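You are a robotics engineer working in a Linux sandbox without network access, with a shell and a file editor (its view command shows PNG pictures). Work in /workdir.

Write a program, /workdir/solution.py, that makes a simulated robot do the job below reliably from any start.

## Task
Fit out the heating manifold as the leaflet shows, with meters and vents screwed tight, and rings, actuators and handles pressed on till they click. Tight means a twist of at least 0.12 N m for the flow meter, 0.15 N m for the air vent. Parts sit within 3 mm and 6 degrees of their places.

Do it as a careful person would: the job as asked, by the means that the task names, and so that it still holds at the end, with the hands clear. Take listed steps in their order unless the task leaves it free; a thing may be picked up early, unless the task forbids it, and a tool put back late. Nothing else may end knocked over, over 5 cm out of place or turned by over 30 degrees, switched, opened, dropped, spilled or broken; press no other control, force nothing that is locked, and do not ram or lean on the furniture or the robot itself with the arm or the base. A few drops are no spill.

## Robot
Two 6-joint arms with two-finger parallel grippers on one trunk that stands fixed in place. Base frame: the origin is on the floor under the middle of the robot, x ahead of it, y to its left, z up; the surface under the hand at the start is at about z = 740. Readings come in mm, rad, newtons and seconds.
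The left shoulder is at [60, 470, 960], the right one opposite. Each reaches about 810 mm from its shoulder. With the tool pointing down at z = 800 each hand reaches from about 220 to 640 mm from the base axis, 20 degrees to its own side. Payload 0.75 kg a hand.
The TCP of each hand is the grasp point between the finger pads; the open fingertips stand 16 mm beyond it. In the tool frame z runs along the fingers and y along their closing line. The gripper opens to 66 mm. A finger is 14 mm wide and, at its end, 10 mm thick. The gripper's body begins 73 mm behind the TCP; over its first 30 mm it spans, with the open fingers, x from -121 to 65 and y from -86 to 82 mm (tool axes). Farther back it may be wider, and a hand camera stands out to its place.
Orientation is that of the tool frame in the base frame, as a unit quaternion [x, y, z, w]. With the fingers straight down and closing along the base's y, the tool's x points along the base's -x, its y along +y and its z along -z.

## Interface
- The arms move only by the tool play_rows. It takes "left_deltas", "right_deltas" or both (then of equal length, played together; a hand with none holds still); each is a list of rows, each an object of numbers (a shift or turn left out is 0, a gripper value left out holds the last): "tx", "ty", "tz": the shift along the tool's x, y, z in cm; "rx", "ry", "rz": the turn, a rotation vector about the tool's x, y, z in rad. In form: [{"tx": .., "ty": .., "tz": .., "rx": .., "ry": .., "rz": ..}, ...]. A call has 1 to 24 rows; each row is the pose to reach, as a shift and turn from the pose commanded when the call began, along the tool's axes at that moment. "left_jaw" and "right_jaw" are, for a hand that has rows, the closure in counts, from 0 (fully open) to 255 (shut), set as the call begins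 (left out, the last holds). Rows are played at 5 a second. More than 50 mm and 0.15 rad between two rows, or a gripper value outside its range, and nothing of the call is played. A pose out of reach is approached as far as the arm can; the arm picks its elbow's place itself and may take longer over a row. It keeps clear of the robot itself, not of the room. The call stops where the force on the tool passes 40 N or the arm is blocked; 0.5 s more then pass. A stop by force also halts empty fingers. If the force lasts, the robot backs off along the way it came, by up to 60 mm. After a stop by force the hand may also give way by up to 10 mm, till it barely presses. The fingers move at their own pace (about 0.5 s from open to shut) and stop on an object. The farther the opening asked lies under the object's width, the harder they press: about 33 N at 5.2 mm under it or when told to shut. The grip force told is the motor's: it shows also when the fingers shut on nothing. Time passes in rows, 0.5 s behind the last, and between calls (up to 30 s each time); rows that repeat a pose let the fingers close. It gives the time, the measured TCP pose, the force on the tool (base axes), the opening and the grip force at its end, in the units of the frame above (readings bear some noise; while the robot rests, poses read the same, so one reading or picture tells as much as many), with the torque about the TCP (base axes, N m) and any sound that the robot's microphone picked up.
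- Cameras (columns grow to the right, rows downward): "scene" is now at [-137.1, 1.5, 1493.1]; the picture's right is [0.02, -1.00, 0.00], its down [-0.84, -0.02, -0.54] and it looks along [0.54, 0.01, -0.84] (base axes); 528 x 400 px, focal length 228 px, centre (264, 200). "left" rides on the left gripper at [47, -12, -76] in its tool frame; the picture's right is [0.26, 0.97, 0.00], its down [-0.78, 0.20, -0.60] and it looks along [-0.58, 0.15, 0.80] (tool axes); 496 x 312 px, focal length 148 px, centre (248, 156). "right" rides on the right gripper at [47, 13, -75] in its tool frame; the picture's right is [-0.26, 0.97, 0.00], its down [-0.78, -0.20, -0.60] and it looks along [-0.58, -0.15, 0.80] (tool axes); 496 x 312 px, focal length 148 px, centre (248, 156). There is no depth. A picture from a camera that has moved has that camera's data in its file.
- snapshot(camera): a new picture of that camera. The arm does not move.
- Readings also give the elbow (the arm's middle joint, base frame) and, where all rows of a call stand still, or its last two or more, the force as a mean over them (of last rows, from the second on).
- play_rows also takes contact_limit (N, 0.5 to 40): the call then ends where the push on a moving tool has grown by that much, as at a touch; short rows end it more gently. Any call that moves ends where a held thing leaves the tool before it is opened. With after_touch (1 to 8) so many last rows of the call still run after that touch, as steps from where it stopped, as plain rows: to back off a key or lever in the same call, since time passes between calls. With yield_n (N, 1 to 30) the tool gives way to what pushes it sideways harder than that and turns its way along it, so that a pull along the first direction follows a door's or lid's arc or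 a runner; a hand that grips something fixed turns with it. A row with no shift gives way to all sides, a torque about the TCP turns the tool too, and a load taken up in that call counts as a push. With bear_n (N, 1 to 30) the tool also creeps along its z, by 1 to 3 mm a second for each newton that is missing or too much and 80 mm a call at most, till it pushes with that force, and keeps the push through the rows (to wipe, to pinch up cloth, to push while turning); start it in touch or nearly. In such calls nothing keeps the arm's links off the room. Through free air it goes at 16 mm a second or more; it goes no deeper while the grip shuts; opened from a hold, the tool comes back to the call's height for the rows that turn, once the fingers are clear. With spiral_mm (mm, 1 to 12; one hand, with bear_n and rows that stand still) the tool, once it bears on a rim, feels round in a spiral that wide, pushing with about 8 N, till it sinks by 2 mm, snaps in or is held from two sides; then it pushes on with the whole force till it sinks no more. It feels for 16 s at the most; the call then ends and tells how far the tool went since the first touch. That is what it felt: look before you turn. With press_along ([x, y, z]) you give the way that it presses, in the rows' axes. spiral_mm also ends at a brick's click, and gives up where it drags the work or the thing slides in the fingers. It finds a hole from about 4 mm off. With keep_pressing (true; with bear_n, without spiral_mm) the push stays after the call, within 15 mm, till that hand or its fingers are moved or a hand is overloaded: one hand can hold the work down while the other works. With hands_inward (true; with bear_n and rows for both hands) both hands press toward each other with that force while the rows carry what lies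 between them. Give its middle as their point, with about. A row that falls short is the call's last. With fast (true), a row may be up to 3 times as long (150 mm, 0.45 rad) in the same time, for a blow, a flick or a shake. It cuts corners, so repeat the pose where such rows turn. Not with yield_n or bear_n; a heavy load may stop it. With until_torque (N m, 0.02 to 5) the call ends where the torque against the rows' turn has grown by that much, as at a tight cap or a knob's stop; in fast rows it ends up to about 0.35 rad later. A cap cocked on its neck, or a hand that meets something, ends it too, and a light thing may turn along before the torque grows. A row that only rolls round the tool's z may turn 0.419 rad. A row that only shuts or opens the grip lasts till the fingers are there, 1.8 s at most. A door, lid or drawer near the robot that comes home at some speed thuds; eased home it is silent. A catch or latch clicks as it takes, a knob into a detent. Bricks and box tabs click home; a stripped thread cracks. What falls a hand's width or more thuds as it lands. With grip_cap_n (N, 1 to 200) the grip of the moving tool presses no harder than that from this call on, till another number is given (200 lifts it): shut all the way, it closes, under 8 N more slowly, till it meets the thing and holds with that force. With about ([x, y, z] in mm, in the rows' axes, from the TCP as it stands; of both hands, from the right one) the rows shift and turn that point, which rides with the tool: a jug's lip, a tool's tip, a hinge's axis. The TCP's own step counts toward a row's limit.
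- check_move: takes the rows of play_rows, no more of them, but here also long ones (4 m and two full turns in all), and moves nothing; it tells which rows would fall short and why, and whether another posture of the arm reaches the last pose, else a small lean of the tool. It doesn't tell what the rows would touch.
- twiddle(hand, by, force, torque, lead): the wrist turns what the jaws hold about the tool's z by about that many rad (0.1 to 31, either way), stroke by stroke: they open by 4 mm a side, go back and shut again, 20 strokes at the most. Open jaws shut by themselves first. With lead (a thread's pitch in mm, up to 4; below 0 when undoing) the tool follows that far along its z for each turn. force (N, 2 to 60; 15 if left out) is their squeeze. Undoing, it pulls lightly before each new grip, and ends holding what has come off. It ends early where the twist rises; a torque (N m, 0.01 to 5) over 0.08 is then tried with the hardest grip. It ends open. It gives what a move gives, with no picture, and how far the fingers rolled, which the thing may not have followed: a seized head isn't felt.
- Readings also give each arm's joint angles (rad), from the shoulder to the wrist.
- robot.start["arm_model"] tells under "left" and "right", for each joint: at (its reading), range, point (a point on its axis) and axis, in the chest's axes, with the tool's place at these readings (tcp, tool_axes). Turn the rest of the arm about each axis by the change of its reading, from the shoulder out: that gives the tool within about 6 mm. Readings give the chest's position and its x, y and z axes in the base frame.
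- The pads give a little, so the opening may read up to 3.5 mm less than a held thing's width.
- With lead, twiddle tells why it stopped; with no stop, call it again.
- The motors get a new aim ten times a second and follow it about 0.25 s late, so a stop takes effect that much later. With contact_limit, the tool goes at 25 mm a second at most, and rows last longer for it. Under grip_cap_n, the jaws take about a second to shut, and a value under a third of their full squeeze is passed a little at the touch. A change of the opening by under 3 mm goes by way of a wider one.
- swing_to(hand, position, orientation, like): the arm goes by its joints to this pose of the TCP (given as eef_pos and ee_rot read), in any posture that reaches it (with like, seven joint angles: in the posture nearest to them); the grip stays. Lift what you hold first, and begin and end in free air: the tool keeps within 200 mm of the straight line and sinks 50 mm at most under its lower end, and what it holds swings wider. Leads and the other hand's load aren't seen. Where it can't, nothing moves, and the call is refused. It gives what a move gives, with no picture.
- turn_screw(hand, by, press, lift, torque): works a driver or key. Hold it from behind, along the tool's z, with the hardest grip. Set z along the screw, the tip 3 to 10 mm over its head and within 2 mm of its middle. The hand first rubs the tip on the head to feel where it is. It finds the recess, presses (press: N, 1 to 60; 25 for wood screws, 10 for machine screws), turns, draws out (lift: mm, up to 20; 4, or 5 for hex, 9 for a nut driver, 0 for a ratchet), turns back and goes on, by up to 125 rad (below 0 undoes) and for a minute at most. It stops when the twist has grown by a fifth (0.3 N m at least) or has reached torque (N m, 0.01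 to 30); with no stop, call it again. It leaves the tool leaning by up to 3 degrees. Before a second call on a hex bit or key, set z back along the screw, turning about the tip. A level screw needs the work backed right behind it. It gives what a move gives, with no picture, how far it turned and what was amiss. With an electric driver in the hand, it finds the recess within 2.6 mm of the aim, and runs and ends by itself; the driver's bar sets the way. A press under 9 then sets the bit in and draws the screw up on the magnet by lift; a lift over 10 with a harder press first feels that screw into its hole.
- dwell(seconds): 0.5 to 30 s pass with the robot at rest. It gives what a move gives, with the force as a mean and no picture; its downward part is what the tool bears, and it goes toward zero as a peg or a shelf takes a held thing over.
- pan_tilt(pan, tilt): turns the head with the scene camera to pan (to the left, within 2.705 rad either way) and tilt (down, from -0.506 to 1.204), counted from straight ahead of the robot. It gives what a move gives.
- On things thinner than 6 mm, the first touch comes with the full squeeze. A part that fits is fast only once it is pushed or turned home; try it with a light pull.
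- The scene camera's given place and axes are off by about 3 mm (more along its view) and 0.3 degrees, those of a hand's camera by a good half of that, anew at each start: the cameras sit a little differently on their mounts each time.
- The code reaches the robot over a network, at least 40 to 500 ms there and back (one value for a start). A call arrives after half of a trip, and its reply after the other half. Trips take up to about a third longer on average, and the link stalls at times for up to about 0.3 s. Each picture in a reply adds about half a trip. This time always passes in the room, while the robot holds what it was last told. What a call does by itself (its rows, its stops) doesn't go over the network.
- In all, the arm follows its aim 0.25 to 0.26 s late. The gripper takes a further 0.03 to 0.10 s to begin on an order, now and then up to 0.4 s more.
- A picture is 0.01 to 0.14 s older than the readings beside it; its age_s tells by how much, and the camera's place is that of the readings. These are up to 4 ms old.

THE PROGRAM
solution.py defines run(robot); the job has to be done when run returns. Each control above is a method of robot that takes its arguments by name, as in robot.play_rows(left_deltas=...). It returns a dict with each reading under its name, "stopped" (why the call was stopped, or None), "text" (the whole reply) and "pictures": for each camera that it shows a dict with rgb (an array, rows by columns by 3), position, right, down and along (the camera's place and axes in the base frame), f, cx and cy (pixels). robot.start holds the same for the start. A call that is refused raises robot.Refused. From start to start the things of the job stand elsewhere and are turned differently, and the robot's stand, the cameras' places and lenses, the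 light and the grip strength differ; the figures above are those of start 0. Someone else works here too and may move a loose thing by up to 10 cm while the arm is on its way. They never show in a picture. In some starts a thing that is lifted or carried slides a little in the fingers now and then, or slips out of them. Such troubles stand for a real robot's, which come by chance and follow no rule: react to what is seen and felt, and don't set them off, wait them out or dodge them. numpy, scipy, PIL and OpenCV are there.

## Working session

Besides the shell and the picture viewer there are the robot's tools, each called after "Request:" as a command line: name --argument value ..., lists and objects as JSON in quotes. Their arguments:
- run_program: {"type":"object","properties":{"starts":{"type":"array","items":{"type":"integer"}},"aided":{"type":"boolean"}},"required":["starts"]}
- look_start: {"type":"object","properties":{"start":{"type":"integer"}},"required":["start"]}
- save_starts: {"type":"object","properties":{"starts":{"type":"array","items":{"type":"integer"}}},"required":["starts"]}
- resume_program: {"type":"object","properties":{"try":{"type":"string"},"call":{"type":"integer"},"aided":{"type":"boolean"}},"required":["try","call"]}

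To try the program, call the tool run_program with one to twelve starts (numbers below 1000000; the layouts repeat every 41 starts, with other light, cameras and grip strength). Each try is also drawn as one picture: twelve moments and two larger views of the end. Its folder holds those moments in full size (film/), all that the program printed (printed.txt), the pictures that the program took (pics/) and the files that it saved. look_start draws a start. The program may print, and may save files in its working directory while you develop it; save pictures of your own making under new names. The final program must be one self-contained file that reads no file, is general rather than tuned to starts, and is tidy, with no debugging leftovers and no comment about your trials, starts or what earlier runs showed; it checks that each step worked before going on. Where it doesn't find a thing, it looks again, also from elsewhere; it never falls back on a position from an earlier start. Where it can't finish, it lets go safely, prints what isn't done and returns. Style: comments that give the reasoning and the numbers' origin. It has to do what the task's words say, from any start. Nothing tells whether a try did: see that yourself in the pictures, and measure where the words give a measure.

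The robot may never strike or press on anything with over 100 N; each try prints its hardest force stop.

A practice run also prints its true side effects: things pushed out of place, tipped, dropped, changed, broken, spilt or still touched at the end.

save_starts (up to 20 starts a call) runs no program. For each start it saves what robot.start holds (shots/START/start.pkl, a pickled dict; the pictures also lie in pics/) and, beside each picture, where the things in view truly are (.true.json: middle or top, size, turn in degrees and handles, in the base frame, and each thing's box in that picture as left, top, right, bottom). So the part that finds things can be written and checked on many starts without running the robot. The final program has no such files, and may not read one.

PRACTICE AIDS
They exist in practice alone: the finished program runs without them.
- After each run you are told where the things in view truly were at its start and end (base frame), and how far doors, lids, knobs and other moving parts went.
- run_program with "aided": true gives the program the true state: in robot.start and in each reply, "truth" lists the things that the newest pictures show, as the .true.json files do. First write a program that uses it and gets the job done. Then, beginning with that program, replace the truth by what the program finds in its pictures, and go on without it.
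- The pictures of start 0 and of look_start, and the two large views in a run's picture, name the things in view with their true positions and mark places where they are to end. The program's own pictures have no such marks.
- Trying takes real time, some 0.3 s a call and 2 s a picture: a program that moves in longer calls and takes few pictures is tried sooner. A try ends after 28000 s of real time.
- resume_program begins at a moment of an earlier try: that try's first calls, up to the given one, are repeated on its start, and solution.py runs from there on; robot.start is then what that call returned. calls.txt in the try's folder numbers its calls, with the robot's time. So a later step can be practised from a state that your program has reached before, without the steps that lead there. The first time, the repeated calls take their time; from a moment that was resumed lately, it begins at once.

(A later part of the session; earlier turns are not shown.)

```bash
cd /workdir; cat src/h_work.py
```

```text
from g_plan import *  # DEV

# ---------------------------------------------------------------- handling a part

class Load:
    """A part between the fingers. They fix its y and keep its axis square to y; it may still slide and swivel."""

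    def __init__(self, kind, held, width, odds):
        self.kind, self.width, self.odds = kind, width, min(odds, 7.0)
        self.pose = self.gripped = held       # in the tool frame: as known now, and as expected from the grip
        self.spreads = np.array([0.9, 0.9, 0.03])

    def moved(self, change):
        """The gripped pose after a slide along the tool's x and z and a swivel about its y."""
        return pose(self.gripped[:3, 3] + [change[0], 0, change[1]], turn(change[2] * EY) @ self.gripped[:3, :3])

    def observe(self, eyes, view):
        """Corrects the pose by a picture; returns whether that showed the part."""
        slid = [self.pose @ pose(share * self.kind.length * EZ) for share in (-0.25, 0.25)]
        swivelled = [self.pose @ pose(np.zeros(3), turn(by * EY)) for by in (-0.5, 0.5)]
        s = eyes.best_reading(view, self.kind, view.tool @ np.array([self.pose, *slid, *swivelled]))
        if s.seen < 0.5:
            return False
        self.odds += s.odds_toward((view.tool @ self.gripped)[:3, 2])
        if self.odds < 0:      # it was taken end for end
            self.gripped, self.odds = self.gripped @ pose(np.zeros(3), turn(np.pi * EY)), -self.odds
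        axes, expected = view.tool[:3, :3], view.tool @ self.gripped
        slides, swivel = axes[:, [0, 2]], np.cross(axes[:, 1], expected[:3, 2])
        axis = s.axis_toward(expected[:3, 2])
        weight = np.zeros((3, 3))
        weight[:2, :2], weight[2, 2] = slides.T @ s.weight @ slides, swivel @ s.axis_weight @ swivel + 1e-3
        seen = np.append(np.linalg.solve(weight[:2, :2], slides.T @ s.weight @ (s.middle - expected[:3, 3])),
                         np.arctan2(axis @ swivel, axis @ expected[:3, 2]))
        if misfit(seen, np.linalg.inv(np.linalg.inv(weight) + np.diag(self.spreads ** 2))) > 20:
            self.spreads = np.array([5.0, 5.0, 0.25])      # it has slid, so the picture knows better
        self.pose = self.moved(np.linalg.solve(weight + np.diag(self.spreads ** -2), weight @ seen))
        return True


class WayIn:
    """The line along which a held part comes to its seat, turned as in a given frame."""

    def __init__(self, scene, arm, seat, frame):
        self.scene, self.arm, self.seat, self.load = scene, arm, seat, arm.load
        self.local, self.axis = inverse(scene.manifold.pose) @ frame, scene.seat_pose(seat)[:3, 2]

    def goal(self, out):
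        """The tool pose at which the part is this far out of its place."""
        return shifted(self.scene.manifold.pose @ self.local, out * self.axis) @ inverse(self.load.pose)

    def hooked(self, depth, up, tilt):
        """The tool pose at which a tilted cap has its upper rim so far over the pipe, and so much too high."""
        level = self.goal(self.seat.entry - depth) @ self.load.pose
        return shifted(tipped(level, tilt), up * EZ) @ inverse(self.load.pose)

    def remaining(self):
        return (self.arm.tool @ self.load.pose - self.scene.seat_pose(self.seat))[:3, 3] @ self.axis

    def resistance(self):
        return self.arm.force @ self.axis


class Stuck(Trouble):
    """A part didn't go in, and is still in the fingers."""


class Hands:
    """The steps that the job is made of. Each checks its outcome and raises Trouble if that is wrong."""

    def __init__(self, robot):
        self.robot, self.scene = robot, Scene()
        self.arms = [Arm(robot, "left"), Arm(robot, "right")]
        self.planner = Planner(self.scene, self.arms)
        self.parked = set()
        self.last_seen = {}      # for each kind, where a part of it was last in a hand
        self.suspects = []       # points at which something may have gone astray

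    # -------- getting there

    def way_up(self, arm, q, heights):
        """Joint readings from q upward, 10 mm apart, and the index of the first from which the hand may travel."""
        poses = shifted(arm.true(q), np.arange(10, 260, 10)[:, None] * EZ)
        ups = arm.joints(poses)
        straight = np.cumprod(arm.reaches(poses) & (ups[:, 2] > 0.52) & (np.abs(ups - np.vstack([q, ups[:-1]])) < 0.3).all(1))
        way = np.vstack([q, ups[straight > 0]])
        # Where the arm is too short to go on straight up, the shoulder lifts it as a whole.
        way = np.vstack([way, way[-1] - np.outer(0.016 * np.arange(1, 31), np.eye(6)[1])])
        free = heights.free_to_travel(arm.true(way), arm)
        return way, int(free.argmax()) if free.any() else len(way) - 1

    def travel(self, arm, goal, descend=True):
        """Goes up, over and (with descend) straight down to a pose; the other arm first makes way."""
        for other in self.arms:
            if other is not arm:
                self.park(other)
        self.parked.discard(arm)
        self.go_over(arm, goal, descend)

    def go_over(self, arm, goal, descend):
        if not arm.reaches(goal):
            raise Trouble("a pose is out of reach")
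        heights = Heights(self.scene.solids())
        (up, i), (down, j) = (self.way_up(arm, q, heights) for q in (arm.q, arm.joints(goal)))
        for extra in range(0, 30, 2):
            rise, fall = up[:i + extra + 1], down[:j + extra + 1]
            over = np.linspace(rise[-1], fall[-1], 40)
            if heights.free_to_travel(arm.true(over), arm).all():
                break
        else:
            raise Trouble("there is no free way")
        distances, rotations = apart(arm.true(over[:-1]), arm.true(over[1:]))
        over = np.linspace(over[0], over[-1], int(max(distances.max() / 32, rotations.max() / 0.1) * 39) + 2)
        # The top is held for a row, so that the lagging arm doesn't cut the corner on its way down.
        fall = fall if descend else fall[j:]
        stopped = arm.follow(np.vstack([rise[2::2], over, *([fall[-1], fall[:-1:2][::-1]] if len(fall) > 1 else [])]))
        self.feel_load(arm)
        if stopped:
            raise Trouble("the way was stopped: %s" % stopped)

    def park(self, arm):
        """High up in front of its own shoulder, an arm is clear of the other one and of everything on the table."""
        if arm not in self.parked:
            self.go_over(arm, pointing_down([330, arm.shoulder[1] * 1.06, 1060]), True)
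            self.parked.add(arm)

    def hover(self, arm, goal):
        """Goes to where the hand's camera has a good view of what lies at the goal, and takes a picture."""
        backed = shifted(goal, -np.outer([70, 45, 20], goal[:3, 2]))
        backed = backed[arm.reaches(backed) & (apply(backed, BODY)[..., 0].min(-1) > TRUNK_FRONT + 10)]
        self.travel(arm, [*backed, goal][0], descend=False)
        return arm.look()

    def look_over(self, point, yaw=0.0, back=0.0, arm=None, search=True):
        """Takes in a picture of a point from above. With yaw 0 the camera looks away from the arm's shoulder."""
        arm = arm or min(self.arms, key=lambda arm: norm(arm.shoulder - point))
        outward = unit((point - arm.shoulder) * [1, 1, 0])
        yaw += np.arctan2(*outward[1::-1])
        # The camera looks 36 degrees past the fingers, so they hang before the point; if that is too far out, nearer in.
        poses = np.array([pointing_down([*(point - back * heading(yaw) - inward * outward)[:2], max(point[2] + 90, TABLE_Z + 135)],
                                        yaw, lean * outward) for inward in [*range(0, 200, 20), -40, -80] for lean in (0.0, 0.3)])
        poses = poses[arm.reaches(poses) & (Heights(self.scene.solids()).gap(apply(poses, BODY), 4) > -60)]
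        if not len(poses):
            return None
        if not arm.load:
            arm.aim_jaws(FULL_OPENING)
        self.travel(arm, poses[0], descend=False)
        view = arm.look()
        self.scene.observe(view, search)
        return view

    def rise(self, arm):
        """Goes straight up till the hand is free to travel; returns why it was stopped, or None."""
        way, top = self.way_up(arm, arm.q, Heights(self.scene.solids()))
        return arm.follow(way[np.r_[1:top:2, top]]) if top else None

    # -------- taking and leaving

    def feel_load(self, arm):
        if arm.load and arm.opening < 3:
            kind, arm.load = arm.load.kind, None
            self.last_seen[kind] = arm.tool[:3, 3] * [1, 1, 0] + TABLE_Z * EZ
            raise Trouble("the %s slipped out" % kind.name)

    def best_tool(self, arm, heights, frames, held, span, away=STRAIGHT_UP):
        """Of the frames that a part may take, the one that suits the hand best, and the opening to work with."""
        tools = frames @ inverse(held)
        for eased in range(3):
            costs = self.planner.rate([arm], heights, tools, span, away, eased)[0] + 0.1 * apart(tools, arm.tool)[1]
            best = costs.argmin()
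            if np.isfinite(costs[best]):
                room = heights.room(tools[best:best + 1], span, eased)[0]
                return frames[best], min(span + 2 * heights.PLAY[room - 1], FULL_OPENING)
        raise Trouble("there is no room for the hand")

    def sight(self, thing, view):
        """Takes in a picture that has to show the thing."""
        before = thing.sightings[-1]
        self.scene.observe(view)
        if thing.sightings[-1] is before or thing not in self.scene.things:
            thing.belief -= 1
            self.scene.tidy()
            raise Trouble("the %s isn't where it was" % thing.kind.name)

    def pick(self, plan):
        arm, thing, kind = plan.arm, plan.thing, plan.thing.kind
        grasp, held, width, span, _ = plan.grasp
        seat = self.scene.seat_around(thing)
        self.last_seen[kind] = thing.middle

        def choose(frames):
            if not len(frames):
                raise Trouble("the %s lies otherwise than it seemed" % kind.name)
            return self.best_tool(arm, Heights(self.scene.solids([thing], seat)), frames, inverse(grasp), span,
                                  self.planner.away_from(seat))

        # Should this fail, the next plan will rather try another way.
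        self.planner.setbacks.append(plan.frame @ grasp)
        arm.aim_jaws(FULL_OPENING)
        view = self.hover(arm, plan.frame @ grasp)
        thing.doubt()
        self.sight(thing, view)
        frame, _ = choose(frames_of(kind, thing.pose))
        # A second look from just over the part: it is sharper, and someone may have moved the part meanwhile.
        tips = finger_points(frame @ grasp, width)[:, 2].min()
        self.travel(arm, shifted(frame @ grasp, max(apply(frame, kind.points)[:, 2].max() + 8 - tips, 22) * EZ))
        self.sight(thing, arm.look())
        frames = frames_of(kind, thing.pose)
        frame, opening = choose(frames[apart(frames, frame)[1] < 0.45])
        goal = frame @ grasp
        self.planner.setbacks[-1] = goal
        arm.aim_jaws(opening)
        arm.settle(shifted(goal, (arm.tool[2, 3] - goal[2, 3]) * EZ), EZ, 1.0)
        if arm.opening > opening + 2:
            arm.stay()
        stopped = arm.move(goal, 8)
        if not stopped:
            arm.settle(goal, EZ, 1.0)
        thing.doubt(touched=True)
        if stopped or arm.tool[2, 3] - goal[2, 3] > 3.5:
            raise Trouble("the fingers met something on their way to the %s" % kind.name)
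        arm.grip(0)
        # The pads give by up to 3.5 mm, and a hexagon is 3.5 mm narrower over its flats.
        if not -5.5 < arm.opening - width < 2.5:
            closed = arm.opening
            arm.grip(opening)
            thing.belief -= 1.5
            raise Trouble("the fingers closed to %.0f mm on the %s, not to %.0f" % (closed, kind.name, width))
        # Closing squares the part up with the pads; what remains of the hand's miss is a slide and a swivel.
        load, missed = Load(kind, inverse(held), width, thing.odds), inverse(arm.tool) @ goal @ inverse(held)
        slide, swivel = missed[:3, 3] - load.pose[:3, 3], rotvec(missed[:3, :3] @ load.pose[:3, :3].T)[1]
        load.pose = load.gripped = load.moved([slide[0], slide[2], swivel])
        if thing.axis[2] < 0.999 or span != width:
            load.spreads = np.array([1.3, 1.3, 0.07])
        arm.load = load
        self.scene.forget(thing)
        self.lift(arm, seat)
        self.planner.setbacks.pop()

    def drag(self, plan):
        """The pads grip better than the table does, so a part under a pressing fingertip comes along."""
        arm, thing, planned = plan.arm, plan.thing, plan.thing.middle
        arm.aim_jaws(FULL_OPENING)
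        self.travel(arm, shifted(plan.start, 25 * EZ))
        thing.doubt()
        self.sight(thing, arm.look())
        start = shifted(plan.start, thing.middle - planned)
        self.planner.setbacks.append(start)
        arm.grip(0)
        arm.move(shifted(start, 6 * EZ), 6)
        arm.settle(shifted(start, 6 * EZ), EZ, 1.0)
        path = arm.joints(shifted(start, np.r_[np.zeros(5), np.linspace(0, 1, 15)][:, None] * plan.shift + 2 * EZ))
        arm.follow(path, bear_n=3, press_along=(-start[2, :3]).tolist())
        self.rise(arm)
        self.scene.forget(thing)
        self.look_over(thing.middle + plan.shift / 2)

    def lift(self, arm, seat):
        """Takes the load up, first drawing it out of a seat or from under the manifold if it lies there."""
        if seat:
            shifts = [(seat.mouth + 10) * self.scene.seat_pose(seat)[:3, 2]]
        else:
            heights, points = Heights(self.scene.solids()), apply(arm.tool @ arm.load.pose, arm.load.kind.points)
            shifts = [reach * heading(azimuth) for reach in range(0, 70, 10) for azimuth in np.arange(12) * 30 * DEG]
            shift = next((s for s in shifts if heights.gap(points + s + 45 * EZ, 0) > 0 and self.planner.rate(
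                [arm], heights, shifted(arm.tool, s + 15 * EZ)[None], arm.load.width, pose([45 * EZ]), 1) < np.inf), 0 * EZ)
            shifts = [15 * EZ, shift + 15 * EZ] if shift.any() else [24 * EZ]
        stopped = any(arm.move(goal, 8) for goal in [shifted(arm.tool, s) for s in shifts]) or self.rise(arm)
        self.feel_load(arm)
        if stopped:
            raise Trouble("the lift was stopped: %s" % arm.stopped)

    def let_go(self, arm, opening):
        arm.restate_command()
        arm.grip(opening)
        arm.load = None

    def set_down(self, arm, rest):
        load, kind = arm.load, arm.load.kind
        frame, _ = self.best_tool(arm, Heights(self.scene.solids()), frames_of(kind, rest), load.pose, load.width)
        view = self.hover(arm, frame @ inverse(load.pose))
        self.scene.observe(view)
        load.observe(self.scene.eyes, view)
        heights = Heights(self.scene.solids())
        if heights.gap(apply(rest, kind.points), 2) < -2:
            raise Trouble("the place for the %s is taken" % kind.name)
        frame, opening = self.best_tool(arm, heights, frames_of(kind, rest), load.pose, load.width)
        goal = frame @ inverse(load.pose)
        self.travel(arm, shifted(goal, 14 * EZ))
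        # The soft arm turns 1.5 mm too many into a touch of 2 N or so.
        if not arm.move(shifted(goal, -1.5 * EZ), 4) and arm.tool[2, 3] > goal[2, 3] + 1.8:
            arm.settle(goal, EZ, 4.0)
        self.feel_load(arm)
        self.let_go(arm, opening + 4)
        self.scene.expect(kind, rest, load.odds)
        self.last_seen[kind] = rest[:3, 3]
        self.rise(arm)

    def put_away(self, arm, avoid=None):
        """Sets the load down at the best place that its grip allows."""
        load, kind, heights = arm.load, arm.load.kind, Heights(self.scene.solids())
        places = self.planner.resting_places(heights, kind, kind.rests, arm, avoid)
        # At worst it is let go just as it hangs under upright fingers, when these or it are nearly down.
        for cost, rest in places[::3]:
            hanging = pointing_down(0 * EZ, np.arctan2(*(rest[:3, 3] - arm.shoulder)[1::-1])) @ load.pose
            up = max(-apply(hanging, kind.points)[:, 2].min(), FINGER_TIP + 4) - kind.lowest(rest[:3, :3])
            places.append((cost + 8, shifted(hanging, rest[:3, 3] + up * EZ)))
        costs = [cost + self.planner.rate([arm], heights, frames_of(kind, rest) @ inverse(load.pose), load.width).min()
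                 for cost, rest in places]
        if not np.isfinite(costs).any():
            raise Trouble("there is no place for the %s" % kind.name)
        self.set_down(arm, places[np.argmin(costs)][1])

    # -------- fitting

    def aim(self, arm, high):
        """Finds the manifold and the load anew in a picture, and returns whether the load showed.

        From high up, the hand looks on till the manifold is sure.
        """
        view = arm.look()
        self.scene.observe(view, search=False)
        showed = arm.load is not None and arm.load.observe(self.scene.eyes, view)
        for yaw in (0.0, 1.0, -1.0, 2.0) * high:
            if self.scene.manifold.missed == 0 and self.scene.manifold.agreeing >= 2:
                return showed
            self.look_over(apply(self.scene.manifold.pose, [[-90, 0, 100]])[0], yaw, 60, arm, search=False)
        if high:
            raise Trouble("the manifold isn't where it was")
        return showed

    def line_up(self, arm, seat):
        """Brings the load before its seat, by pictures from two heights; returns its way in and the opening to let go with."""
        scene, load, showed = self.scene, arm.load, False
        scene.manifold.doubt(1.0)
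        for high in (True, False):
            frame, opening = self.best_tool(arm, Heights(scene.solids(bare=seat)), frames_of(seat.kind, scene.seat_pose(seat)),
                                            load.pose, load.width, self.planner.away_from(seat))
            way = WayIn(scene, arm, seat, frame)
            self.travel(arm, way.goal(seat.mouth + 12), descend=not high)
            showed |= self.aim(arm, high)
        if not showed or angle((arm.tool @ load.pose)[:3, 2], frame[:3, 2]) > 0.6:
            self.planner.setbacks.append(way.goal(0))
            raise Trouble("the %s isn't in the fingers as it was thought to be" % seat.kind.name)
        return way, opening

    def probe(self, arm, seat, way):
        """One try at the way in. It goes in stages, since 6 mm too far on a rim are only some 10 N on the soft arm."""
        arm.move(way.goal(seat.mouth + 4.5), 4)
        arm.settle(way.goal(seat.mouth + 4.5), way.axis, 0.5, 2.0)
        self.trace("over", arm, way.remaining())  # DEV
        if way.remaining() > seat.mouth + 6.5 and way.resistance() > 10:
            self.suspects.append(self.scene.seat_pose(seat)[:3, 3])
            raise Trouble("something is in the way of the %s" % seat.name)
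        for out in sorted({max(out, seat.thread) for out in (seat.mouth - 5.5, seat.entry - 5.5, 0)}, reverse=True):
            arm.move(way.goal(out), 6 if out > seat.entry - 7 and way.remaining() < seat.mouth else 3)
            self.feel_load(arm)
            self.trace("stage %d" % out, arm, way.remaining())  # DEV
            if way.remaining() > out + (1.5 if way.resistance() > 7.5 else 3):
                return

    def press_in(self, arm, seat, way):
        """Sets an upright part in; where it meets a rim, the robot's spiral feels for the hole."""
        self.probe(arm, seat, way)
        push = dict(press_along=(-way.axis @ arm.tool[:3, :3]).tolist())
        if way.remaining() > seat.thread + 2.5 and not arm.clicked:
            arm.stay(2, bear_n=12, spiral_mm=4.5, **push)
            self.trace("spiral", arm, way.remaining())  # DEV
        for force in (14, 20, 26) * seat.clicks:
            if not arm.clicked and way.remaining() < 6:
                arm.stay(6, bear_n=force, **push)
                self.trace("push %d" % force, arm, way.remaining())  # DEV

    def slip_on(self, arm, seat, way):
        """Puts a cap on as one does a lid: tilted, its upper rim is hooked over the pipe, which then guides it.

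        A level push strays up and down by 2 mm, which is several times the cap's play.
        """
        def slide(*corners):
            """Goes along a chain of (depth, up, tilt)."""
            arm.follow(arm.joints(np.array([way.hooked(*at) for a, b in zip(corners, corners[1:]) for at in np.linspace(a, b, 6)[1:]])))
            self.trace("slide %s" % (corners[-1],), arm, way.remaining())  # DEV

        for up in (2.5, 4.0, 1.5):
            before, hooked, level = (-4.5, up, CAP_TILT), (6.5, -3.5, CAP_TILT), (10, -3, 0)
            arm.move(way.hooked(*before), 4)
            arm.settle(way.hooked(*before), way.axis, 0.8, 2.0)
            self.trace("over, lean %.0f %s" % (angle(arm.tool[:3, 2], -EZ) / DEG, arm.side), arm, way.remaining())  # DEV
            # In till the sides touch; down till the rim bears with some 5 N; then level, and on over the pipe's end.
            slide(before, (6, up, CAP_TILT), hooked)
            slide(hooked, (7, -3.5, CAP_TILT / 2), level)
            self.feel_load(arm)
            if way.remaining() < seat.entry - 6:
                # Pushed 3.5 mm too far it is home, and the manifold, which slides at 10 N, stays. A cocked cap is rocked home.
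                home = np.array([seat.entry + 3.5, 0, 0])
                slide(level, home)
                for rock in ([0, 3, 0.07], [0, -3, -0.07], [1.5, 3, 0], [1.5, -3, 0]):
                    if way.remaining() > 1.2:
                        slide(home, home + rock, home)
                return

    def fit(self, arm, seat):
        load, near = arm.load, seat.thread + 2.5
        way, opening = self.line_up(arm, seat)
        arm.clicked = False
        (self.slip_on if seat.kind is CAP else self.press_in)(arm, seat, way)
        self.scene.manifold.doubt(1.5)
        self.feel_load(arm)
        # A part that stands further out than this may be cocked in its hole.
        if not (arm.clicked if seat.clicks else way.remaining() < near):
            short = way.remaining()
            self.planner.setbacks.append(way.goal(0))
            arm.move(way.goal(seat.mouth + 10), 6)
            load.spreads = np.maximum(load.spreads, [2.0, 2.0, 0.08])
            raise Stuck("the %s stuck %.0f mm short" % (seat.name, short))
        self.let_go(arm, opening)
        seat.filled, seat.done = True, seat.clicks
        self.rise(arm)

    def sits(self, seat, allowed):
        """Whether pictures show a part in its seat, at most so far out; and all that they show of it."""
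        scene, sightings, outs, weights = self.scene, [], [], []
        for yaw in (0.0, 1.3, -1.3, 2.2):
            view = self.look_over(scene.seat_pose(seat)[:3, 3], yaw, 70, search=False)
            t = scene.seat_pose(seat)
            cocked = pose(7 * EZ, turn(np.vstack([0 * EZ, 0.45 * heading(np.arange(4) * np.pi / 2)])))
            s = view and scene.eyes.best_reading(view, seat.kind, [t, *(t @ cocked)])
            if not s or s.seen < 0.5:
                continue
            sightings.append(s)
            # Where on the seat's axis the part is seen, if it is on that axis.
            axis, miss = t[:3, 2], s.middle - t[:3, 3]
            out = axis @ s.weight @ miss / misfit(axis, s.weight)
            self.trace("inspect seen %.2f out %.1f sd %.1f off %.1f tilt %.0f" % (s.seen, out, misfit(axis, s.weight) ** -0.5, misfit(s.middle - t[:3, 3] - out * axis, loosened(s.weight, 1.0)), angle(s.axis, axis) / DEG), seat)  # DEV
            upright = angle(s.axis_toward(axis), axis) < 0.25 and s.odds_toward(axis) > -2
            if upright and misfit(miss - out * axis, loosened(s.weight, 1.0)) < 12:
                outs.append(out)
                weights.append(misfit(axis, s.weight))
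                if np.average(outs, weights=weights) + (yaw < 2) * sum(weights) ** -0.5 < allowed:
                    return True, sightings
        return False, sightings

    def inspect(self, seat):
        """Makes sure that a part sits in its place, or on its thread; if it doesn't, it counts as loose again."""
        well, sightings = self.sits(seat, 2.6 + 1.6 * seat.thread)
        if not well:
            seat.filled = seat.done = False
            seat.turned, self.last_seen[seat.kind] = 0.0, self.scene.seat_pose(seat)[:3, 3]
            self.suspects.append(self.last_seen[seat.kind])
            if sightings:
                sharpest = min(sightings, key=lambda s: s.blur)
                self.scene.expect(seat.kind, sharpest.pose, sharpest.odds)
            raise Trouble("the %s doesn't sit in its place" % seat.name)

    def stroke_range(self, heights, arm, tool, width):
        """The joints for the start of the longest clockwise roll that has room, and that roll's length."""
        q = np.tile(arm.joints(tool), (109, 1))
        q[:, 5] = arm.sign * np.linspace(-2.7, 2.7, 109)
        room = heights.room(arm.true(q), width)
        for least in (3, 2, 1):
            # For each roll, how many more follow it without a break.
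            runs = np.array([np.cumprod(room[i:i + 55] >= least).sum() for i in range(len(q))])
            if runs.max() > (30 if least > 1 else 8):
                break
        else:
            raise Trouble("there is no room to turn")
        return q[runs.argmax()], 0.05 * (runs.max() - 1)

    def tighten(self, seat):
        """Screws a part down by strokes of the wrist, with the fingers straight over its top."""
        scene, kind = self.scene, seat.kind
        # The width held and the TCP's height over the foot. A meter is held just over its hexagon,
        # since a weak grip slips on its thin tube at little more than the twist that is asked for.
        width, hold = (19.5, 45) if kind is METER else (30.4, 59)

        def grip_point():
            return scene.seat_pose(seat)[:3, 3] + (hold - kind.length / 2) * EZ

        arm = min(self.arms, key=lambda arm: norm(arm.shoulder - grip_point()))
        q, stroke = self.stroke_range(Heights(scene.solids(bare=seat)), arm, pointing_down(grip_point()), width)
        arm.aim_jaws(FULL_OPENING)
        self.travel(arm, arm.true(q), descend=False)
        self.aim(arm, False)
        goal = pose(grip_point(), arm.true(q)[:3, :3])
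        above = shifted(goal, (kind.length + seat.thread + 3 + FINGER_TIP - hold) * EZ)
        arm.grip(width + 8)
        arm.move(above)
        arm.settle(above, EZ, 1.0)
        if not arm.move(goal, 8):
            arm.settle(goal, EZ)
        # The wrist's own friction shows in the torque; the readings while the part is loose tell how much.
        loose, snug, limit = [0.06], [], seat.turned + 4.5 * 2 * np.pi

        def tight():
            """Readings scatter by 0.03 N m, so one has to be far over the mark, a few well over it, or many just over it."""
            return any(len(snug) >= least and np.mean(snug[-count:]) > factor * seat.torque
                       for least, count, factor in ((2, 1, 2.3), (4, 3, 1.6), (12, 8, 1.1)))

        while not tight() and seat.turned < limit and len(snug) < 20:
            arm.grip(0)
            # The fingertips may catch a meter's hexagon, which is up to 6.5 mm wider.
            opening = max(width, arm.opening) + 8
            if not -4.5 < arm.opening - width < 7:
                arm.grip(opening)
                raise Trouble("the fingers missed the %s" % seat.name)
            left = stroke
            while not tight() and left > 0.05:
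                # The thread has three turns; then the twist rises within half a rad, so that bit goes in short steps.
                if snug:
                    went = arm.roll(min(0.12, left), 0.13)
                else:
                    went = arm.roll(left, 0.3 if seat.turned + left < 17 else 0.12, until_torque=seat.torque)
                twist = arm.moment[2] - np.median(loose)
                if arm.stopped or twist > 0.6 * seat.torque:
                    snug.append(max(twist, 0))
                elif len(snug) < 3 or max(twist, *snug[-2:]) < 0.6 * seat.torque:
                    loose, snug = loose + [arm.moment[2]], []
                else:
                    snug.append(twist)
                # Fingers that slip for long work their way off the part, so they take it anew after 0.6 rad.
                seat.turned, left = seat.turned + went, min(left - max(went, 0.05), 0.6 if snug else np.inf)
                note("twist", round(seat.turned, 2), round(arm.moment[2], 3), arm.stopped and "STOP", arm.reply[arm.side + "_finger_force"], arm.robot.yaw(kind, arm))  # DEV
            self.let_go(arm, opening)
            if not tight():
                arm.roll((q[5] - arm.q[5]) * arm.sign, 0.4)
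        scene.manifold.doubt(1.5)
        self.rise(arm)
        if not tight():
            raise Trouble("the %s doesn't get tight" % seat.name)
        if seat.turned < 16 and not self.sits(seat, 2.6)[0]:
            raise Trouble("the %s got tight before its three turns" % seat.name)

    def trace(self, *words):  # DEV
        pass  # DEV
```

```bash
cd /workdir; cat src/a_base.py src/b_arm.py
```

```text
import base64
import itertools
import zlib

import cv2
import numpy as np
from scipy.optimize import least_squares
from scipy.spatial.transform import Rotation

# Lengths are in mm, angles in rad, forces in N, all in the base frame.
TABLE_Z = 740.0
EX, EY, EZ = np.eye(3)
DEG = np.pi / 180


class Trouble(Exception):
    """A step did not work out; whoever catches this looks again and tries anew."""


def note(*words):
    """Reports progress."""
    print(*words)


# ---------------------------------------------------------------- geometry

def unit(v):
    v = np.asarray(v, float)
    return v / np.maximum(np.linalg.norm(v, axis=-1, keepdims=True), 1e-12)


def norm(v):
    return np.linalg.norm(v, axis=-1)


def turn(rotvec):
    """Rotation matrices from rotation vectors."""
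    return Rotation.from_rotvec(rotvec).as_matrix()


def rotvec(matrix):
    return Rotation.from_matrix(matrix).as_rotvec()


def angle(a, b):
    """The angle between two directions."""
    return np.arctan2(norm(np.cross(a, b)), np.sum(np.multiply(a, b), -1))


def swing(a, b):
    """The least rotation that takes direction a to direction b."""
    axis = np.cross(a, b)
    return turn(unit(axis if norm(axis) > 1e-9 else square_to(a)) * angle(a, b))


def square_to(a):
    """Some direction at right angles to a."""
    return unit(np.cross(a, EX if abs(a[0]) < 0.7 else EY))


def heading(azimuth):
    return np.stack([np.cos(azimuth), np.sin(azimuth), np.zeros_like(azimuth)], -1)


def pose(position=0.0, rotation=np.eye(3)):
    """4 x 4 poses from positions and rotation matrices; either may be a stack."""
    position, rotation = np.asarray(position, float), np.asarray(rotation)
    t = np.zeros(np.broadcast_shapes(position.shape[:-1], rotation.shape[:-2]) + (4, 4))
    t[..., :3, :3], t[..., :3, 3], t[..., 3, 3] = rotation, position, 1
    return t


def inverse(t):
    back = np.swapaxes(t[..., :3, :3], -1, -2)
    return pose(-(back @ t[..., :3, 3:])[..., 0], back)


def apply(t, points):
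    return np.asarray(points) @ np.swapaxes(t[..., :3, :3], -1, -2) + t[..., None, :3, 3]


def shifted(t, shift):
    return pose(t[..., :3, 3] + shift, t[..., :3, :3])


def tool_pose(position, along, closing):
    """The pose of a tool whose fingers point along one direction and close along the other."""
    z, y = np.broadcast_arrays(unit(along), closing)
    x = unit(np.cross(y, z))
    return pose(position, np.stack([x, np.cross(z, x), z], -1))


def pointing_down(position, yaw=0.0, lean=(0.0, 0.0)):
    """Fingers down, the hand's camera looking toward yaw; lean tips the fingers toward x and y."""
    t = tool_pose(position, -EZ, heading(yaw + np.pi / 2))
    return pose(position, turn([lean[1], -lean[0], 0]) @ t[:3, :3])


def between(a, b, fractions):
    """Poses on the straight way from pose a to pose b."""
    s = np.asarray(fractions, float)[:, None]
    return pose(a[:3, 3] + s * (b[:3, 3] - a[:3, 3]),
                a[:3, :3] @ turn(s * rotvec(a[:3, :3].T @ b[:3, :3])))


def apart(a, b):
    """Distance and angle between poses."""
    trace = np.sum(a[..., :3, :3] * b[..., :3, :3], (-1, -2))
    return norm(a[..., :3, 3] - b[..., :3, 3]), np.arccos(np.clip((trace - 1) / 2, -1, 1))
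from a_base import *  # DEV

# ---------------------------------------------------------------- the arms

# Link lengths, read off robot.start["arm_model"].
UPPER_ARM = np.array([60.0, 0.0, 300.0])
FOREARM = 300.0
WRIST_TO_TCP = 199.7
MOVING_JOINTS = [0, 1, 3, 4, 5, 6]     # the third of the seven readings is always 0
# A little inside the given ranges. The elbow is straight at 0.2; near there the robot falls short of its rows.
JOINT_LOW = np.array([-2.9, -1.7, 0.42, -2.9, -1.75, -3.02])
JOINT_HIGH = np.array([2.9, 1.2, 3.0, 2.9, 2.15, 3.02])

# Measured with free moves all over the table: a joint ends SAG rad per N m of gravity torque past
# its command, and STICTION rad short of it in the direction in which it last moved.
SAG = np.array([0.0, 3.2, 2.5, 15.0, 12.0, 0.0]) * 1e-3
STICTION = np.array([4.0, 12.0, 7.5, 2.5, 1.5, 5.5]) * 1e-3

FULL_OPENING = 66.0
FINGER_TIP = 16.0                      # along the tool's z
PALM = -73.0

# Spread of an arm's unknowns from start to start: joint zeros (rad), tilt of its foot (rad),
# shift of its foot (mm), shift (mm) and turn (rad) of its camera on the mount.
CALIBRATION_SPREAD = np.array([0.02] * 3 + [0.035] * 3 + [0.01] * 2 + [1.5] * 3 + [1.5] * 3 + [0.004] * 3)


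def finger_half_width(z):
    """A finger at the tool's z: 14 wide and 10 thick at its tip, and growing toward its root."""
    return np.minimum(7 + 0.36 * (FINGER_TIP - z), 29)


def finger_thickness(z):
    return np.clip(3 + 0.45 * (FINGER_TIP - z), 10, 28)


def spin(axis, angles):
    """Rotation matrices about the y axis (1) or the z axis (2)."""
    c, s = np.cos(angles), np.sin(angles)
    i, j = (2, 0) if axis == 1 else (0, 1)
    r = np.zeros(np.shape(angles) + (3, 3))
    r[..., axis, axis], r[..., i, i], r[..., j, j], r[..., j, i], r[..., i, j] = 1, c, c, s, -s
    return r


class Kinematics:
    """One arm's geometry: as the robot reckons it ("nominal") and as it truly is."""

    def __init__(self, side, shoulder, mount):
        self.sign = 1.0 if side == "right" else -1.0     # the left arm's roll joints are mirrored
        self.shoulder = np.asarray(shoulder, float)
        self.mount = mount                               # the camera's given pose in the tool frame
        self.calibrate(np.zeros(len(CALIBRATION_SPREAD)))

    def calibrate(self, unknowns):
        self.unknowns = unknowns
        self.zeros = unknowns[:6]
        tilt = turn([*unknowns[6:8], 0])
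        self.foot = pose(self.shoulder + unknowns[8:11] - tilt @ self.shoulder, tilt)
        self.true_mount = pose(self.mount[:3, 3] + unknowns[11:14], turn(unknowns[14:17]) @ self.mount[:3, :3])

    def links(self, q):
        """Nominal elbow, wrist and tool pose."""
        q = np.asarray(q)
        upper = spin(2, self.sign * q[..., 0]) @ spin(1, q[..., 1])
        elbow = self.shoulder + upper @ UPPER_ARM
        fore = upper @ spin(1, q[..., 2])
        wrist = elbow + FOREARM * fore[..., 2]
        tool = fore @ spin(2, self.sign * q[..., 3]) @ spin(1, q[..., 4]) @ spin(2, self.sign * q[..., 5])
        return elbow, wrist, pose(wrist + WRIST_TO_TCP * tool[..., 2], tool)

    def nominal(self, q):
        return self.links(q)[2]

    def nominal_joints(self, t):
        """Joint angles (elbow up, wrist bent down) for nominal poses; NaN out of reach."""
        w = t[..., :3, 3] - WRIST_TO_TCP * t[..., :3, 2] - self.shoulder
        upper, crook = norm(UPPER_ARM), np.arctan2(UPPER_ARM[0], UPPER_ARM[2])
        cosine = (np.sum(w * w, -1) - upper ** 2 - FOREARM ** 2) / (2 * upper * FOREARM)
        bend = np.arccos(np.where(np.abs(cosine) <= 1, cosine, np.nan))
        waist = np.arctan2(w[..., 1], w[..., 0])
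        shoulder = (np.arctan2(norm(w[..., :2]), w[..., 2]) - crook
                    - np.arctan2(FOREARM * np.sin(bend), upper + FOREARM * np.cos(bend)))
        m = np.swapaxes(spin(2, waist) @ spin(1, shoulder + bend + crook), -1, -2) @ t[..., :3, :3]
        return np.stack([self.sign * waist, shoulder, bend + crook,
                         self.sign * np.arctan2(m[..., 1, 2], m[..., 0, 2]),
                         np.arccos(np.clip(m[..., 2, 2], -1, 1)),
                         self.sign * np.arctan2(m[..., 2, 1], -m[..., 2, 0])], -1)

    def true(self, q):
        """Where the tool truly is at these readings."""
        return self.foot @ self.nominal(q + self.zeros)

    def joints(self, t):
        """The readings at which the tool truly has these poses."""
        return self.nominal_joints(inverse(self.foot) @ t) - self.zeros

    def reaches(self, t):
        """Whether poses lie in the joints' ranges, away from the wrist's straight (singular) posture."""
        q = self.joints(t)
        return np.all((q >= JOINT_LOW) & (q <= JOINT_HIGH), -1) & (q[..., 4] > 0.25)

    def camera(self, q):
        """Where the hand's camera truly is at these readings."""
        return self.true(q) @ self.true_mount

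    def sharpen(self, q, t, angle_spread=6e-4):
        """Joint readings are coarse (steps of 1.5 mrad); the nominal pose t read with them (to 0.1 mm) refines them."""
        poses = self.nominal(q + np.vstack([np.zeros(6), 1e-5 * np.eye(6)]))
        misses = np.hstack([(poses[:, :3, 3] - t[:3, 3]) / 0.1, rotvec(poses[:, :3, :3] @ t[:3, :3].T) / angle_spread])
        slope = (misses[1:] - misses[0]) / 1e-5
        return q - np.linalg.solve(slope @ slope.T + np.eye(6) / 6e-4 ** 2, slope @ misses[0])

    def sag(self, q):
        """How far gravity pulls the joints past their commands (link masses of about 0.8, 0.5, 0.9 kg)."""
        elbow, wrist, tool = self.links(q)
        hand = wrist + 80 * tool[..., :3, 2]
        upper, fore = self.shoulder + 0.7 * (elbow - self.shoulder), elbow + 0.43 * (wrist - elbow)
        pitch = heading(self.sign * np.asarray(q)[..., 0] + np.pi / 2)
        roll = unit(wrist - elbow)

        def torque(axis, pivot, *masses):
            return sum(np.sum(np.cross(at - pivot, -9.81e-3 * kg * EZ) * axis, -1) for kg, at in masses)

        shoulder = torque(pitch, self.shoulder, (0.8, upper), (0.5, fore), (0.9, hand))
        return SAG * np.stack([0 * shoulder, shoulder, torque(pitch, elbow, (0.5, fore), (0.9, hand)),
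                               torque(self.sign * roll, wrist, (0.9, hand)),
                               torque(unit(np.cross(roll, tool[..., :3, 2])), wrist, (0.9, hand)), 0 * shoulder], -1)


def given_camera(picture):
    axes = np.array([picture["right"], picture["down"], picture["along"]]).T
    return pose(picture["position"], Rotation.from_matrix(axes).as_matrix())


def given_tool(reply, side):
    return pose(reply[side + "_eef_pos"], Rotation.from_quat(reply[side + "_ee_rot"]).as_matrix())


class View:
    """A hand camera's picture with the readings that place it."""

    def __init__(self, arm, picture):
        self.arm, self.opening, self.load = arm, arm.opening, arm.load
        self.rgb = np.asarray(picture["rgb"])
        self.f = picture["f"]
        self.centre = np.array([picture["cx"], picture["cy"]]) - 0.5     # pixel centres lie at whole numbers
        self.q = arm.sharpen(arm.q, given_camera(picture) @ inverse(arm.mount), 1e-4)
        self.place()

    def place(self):
        self.camera = self.arm.camera(self.q)
        self.tool = self.arm.true(self.q)
        self.eye = self.camera[:3, 3]

    def project(self, points):
        """Pixels and depths of points."""
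        local = (np.asarray(points) - self.eye) @ self.camera[:3, :3]
        depth = local[..., 2]
        return local[..., :2] / np.maximum(depth, 1e-3)[..., None] * self.f + self.centre, depth

    def rays(self, pixels):
        xy = (np.asarray(pixels) - self.centre) / self.f
        return unit(np.concatenate([xy, np.ones_like(xy[..., :1])], -1) @ self.camera[:3, :3].T)

    def shows(self, point, within):
        pixel, depth = self.project(point)
        return depth > 0 and norm(point - self.eye) < within and np.all(np.abs(pixel - self.centre) < self.centre - 5)

    def hides(self, point):
        """Whether a finger, or what the fingers hold, is in front of a point."""
        sight = apply(inverse(self.tool), self.eye + np.arange(20, 150, 5)[:, None] * unit(point - self.eye))
        x, y, z = np.abs(sight[:, 0]), np.abs(sight[:, 1]) - self.opening / 2, sight[:, 2]
        if np.any((z < FINGER_TIP + 3) & (x < finger_half_width(z) + 3) & (y > -3) & (y < finger_thickness(z) + 3)):
            return True
        return self.load is not None and self.load.kind.contains(apply(inverse(self.load.pose), sight), 3).any()


class Arm(Kinematics):
    """Moves one arm to true poses, making up for its sag and friction."""

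    def __init__(self, robot, side):
        chest = np.array(robot.start["chest position"]).round()
        super().__init__(side, chest + robot.start["arm_model"][side]["point"][1],
                         inverse(given_tool(robot.start, side)) @ given_camera(robot.start["pictures"][side]))
        self.robot, self.side = robot, side
        self.jaw, self.load, self.clicked = 0, None, False
        self.read(robot.start)
        self.forget_command()

    def read(self, reply):
        self.reply = reply
        self.stopped = reply.get("stopped") or ("out of reach" if "out of reach" in reply["text"] else None)
        self.listen(reply)
        self.opening = reply[self.side + "_width"]
        self.force = np.array(reply[self.side + "_ft_force"])
        self.moment = np.array(reply[self.side + "_moment"])
        self.q = self.sharpen(np.array(reply[self.side + "_joint angles"])[MOVING_JOINTS], given_tool(reply, self.side))
        return reply

    def listen(self, reply):
        self.clicked |= any(sound in reply["text"].partition("heard")[2] for sound in ("snap", "click"))

    @property
    def tool(self):
        return self.true(self.q)

    def forget_command(self):
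        """After a stop the command is unknown; take the one that would hold the arm where it is."""
        command = self.q - self.sag(self.q)
        # A too straight elbow is bent in such a way that the hand stays about where it is.
        command += max(JOINT_LOW[2] - 0.04 - command[2], 0) * np.array([0, -0.5, 1, 0, -0.5, 0])
        self.command, self.command_known = np.clip(command, JOINT_LOW - 0.04, JOINT_HIGH + 0.015), False

    def look(self):
        reply = self.robot.snapshot(camera=self.side)
        self.listen(reply)
        return View(self, reply["pictures"][self.side])

    def restate_command(self):
        """Rows count from the last command, so an unknown one is first replaced by the only absolute order there is."""
        if self.command_known:
            return
        t = self.nominal(self.command)
        self.read(self.robot.swing_to(hand=self.side, position=t[:3, 3].tolist(),
                                      orientation=Rotation.from_matrix(t[:3, :3]).as_quat().tolist(),
                                      like=np.insert(self.command, 2, 0).tolist()))
        self.command_known = not self.stopped

    def rows(self, commands, pace=0.13, **options):
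        """Plays joint commands, in rows of at most 45 mm and pace rad; returns why it was stopped, or None."""
        for _ in range(2):      # even steps of the joints are uneven for the tool, so a second round is needed
            commands = np.vstack([self.command, commands])
            distances, rotations = apart(self.nominal(commands[:-1]), self.nominal(commands[1:]))
            counts = np.maximum(distances / 46, rotations / pace).astype(int) + 1
            commands = np.vstack([np.linspace(a, b, count + 1)[1:] for a, b, count in zip(commands, commands[1:], counts)])
        per_call = min(24, int(3 / pace))     # a call's whole turn stays under half a turn
        for first in range(0, len(commands), per_call):
            batch = commands[first:first + per_call]
            rows = [dict(zip(("tx", "ty", "tz", "rx", "ry", "rz"), (*(t[:3, 3] / 10).tolist(), *rotvec(t[:3, :3]).tolist())))
                    for t in inverse(self.nominal(self.command)) @ self.nominal(batch)]
            self.read(self.robot.play_rows(**{self.side + "_deltas": rows, self.side + "_jaw": self.jaw}, **options))
            self.command = batch[-1]
            if self.stopped or "bear_n" in options:
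                self.forget_command()
                break
        return self.stopped

    def follow(self, path, **options):
        """Takes the joints through a path of readings; returns why it was stopped, or None."""
        self.restate_command()
        path = np.asarray(path)
        lead = STICTION * np.tanh(np.diff(np.vstack([self.q, path]), axis=0) / 0.001)
        commands = path - self.sag(path) + lead
        # The arm creeps on for most of a second; the last command is held, so that readings and pictures show it at rest.
        return self.rows(np.vstack([commands, commands[-1], commands[-1]]), **options)

    def line(self, goal, step=25.0):
        """Joint readings on the straight way to a pose, at most step mm and 0.1 rad apart."""
        distance, rotation = apart(self.tool, goal)
        count = max(1, int(np.ceil(max(distance / step, rotation / 0.1))))
        path = self.joints(between(self.tool, goal, np.arange(1, count + 1) / count))
        if not np.all(np.abs(np.diff(np.vstack([self.q, path]), axis=0)) < 0.6):
            raise Trouble("a pose is out of reach")
        return path

    def move(self, goal, step=25.0, **options):
        return self.follow(self.line(goal, step), **options)

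    def edge(self, goal, step=25.0):
        """A short move. A joint that already leans the right way keeps its lead, so the errors of SAG drop out."""
        self.restate_command()
        path = self.line(goal, step)
        short, slack = path[-1] - self.q, self.command + self.sag(self.q) - self.q
        lead = np.sign(short) * np.clip(np.sign(short) * slack, 0.9 * STICTION, 1.5 * STICTION + 0.005)
        commands = np.where(np.abs(short) > 7e-4, path - self.sag(path) + lead, self.command)
        return self.rows(np.vstack([commands, commands[-1], commands[-1]]))

    def settle(self, goal, along, tolerance=0.6, leeway=1.4):
        """Nudges the tool till it is within a tolerance of a line through the goal, and within a leeway along it.

        The joints stick and slip by a millimetre or two, so that may take several goes.
        """
        for nudge in range(8):
            miss, eased = self.tool[:3, 3] - goal[:3, 3], max(1, nudge / 4)
            level = abs(miss @ along) < leeway * eased
            if level and norm(np.cross(miss, along)) < tolerance * eased and apart(self.tool, goal)[1] < 0.014 * eased:
                return
            if norm(self.force) > 17:      # more than friction explains: it bears on something
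                return
            if self.edge(shifted(goal, level * (miss @ along) * along)):
                raise Trouble("a nudge was stopped: %s" % self.stopped)

    def roll(self, by, pace, **options):
        """Turns the tool about its z and leaves the other joints' commands alone; returns how far it went."""
        self.restate_command()
        before = self.q[5]
        self.rows(self.command + by * self.sign * np.eye(6)[5], pace, **options)
        return (self.q[5] - before) * self.sign

    def stay(self, count=1, **options):
        return self.rows(np.tile(self.command, (count, 1)), **options)

    def aim_jaws(self, opening):
        """Sets the opening that the fingers take during the next rows."""
        self.jaw = int(round(np.clip(255 * (1 - opening / FULL_OPENING), 0, 255)))

    def grip(self, opening):
        self.aim_jaws(opening)
        self.stay()
```

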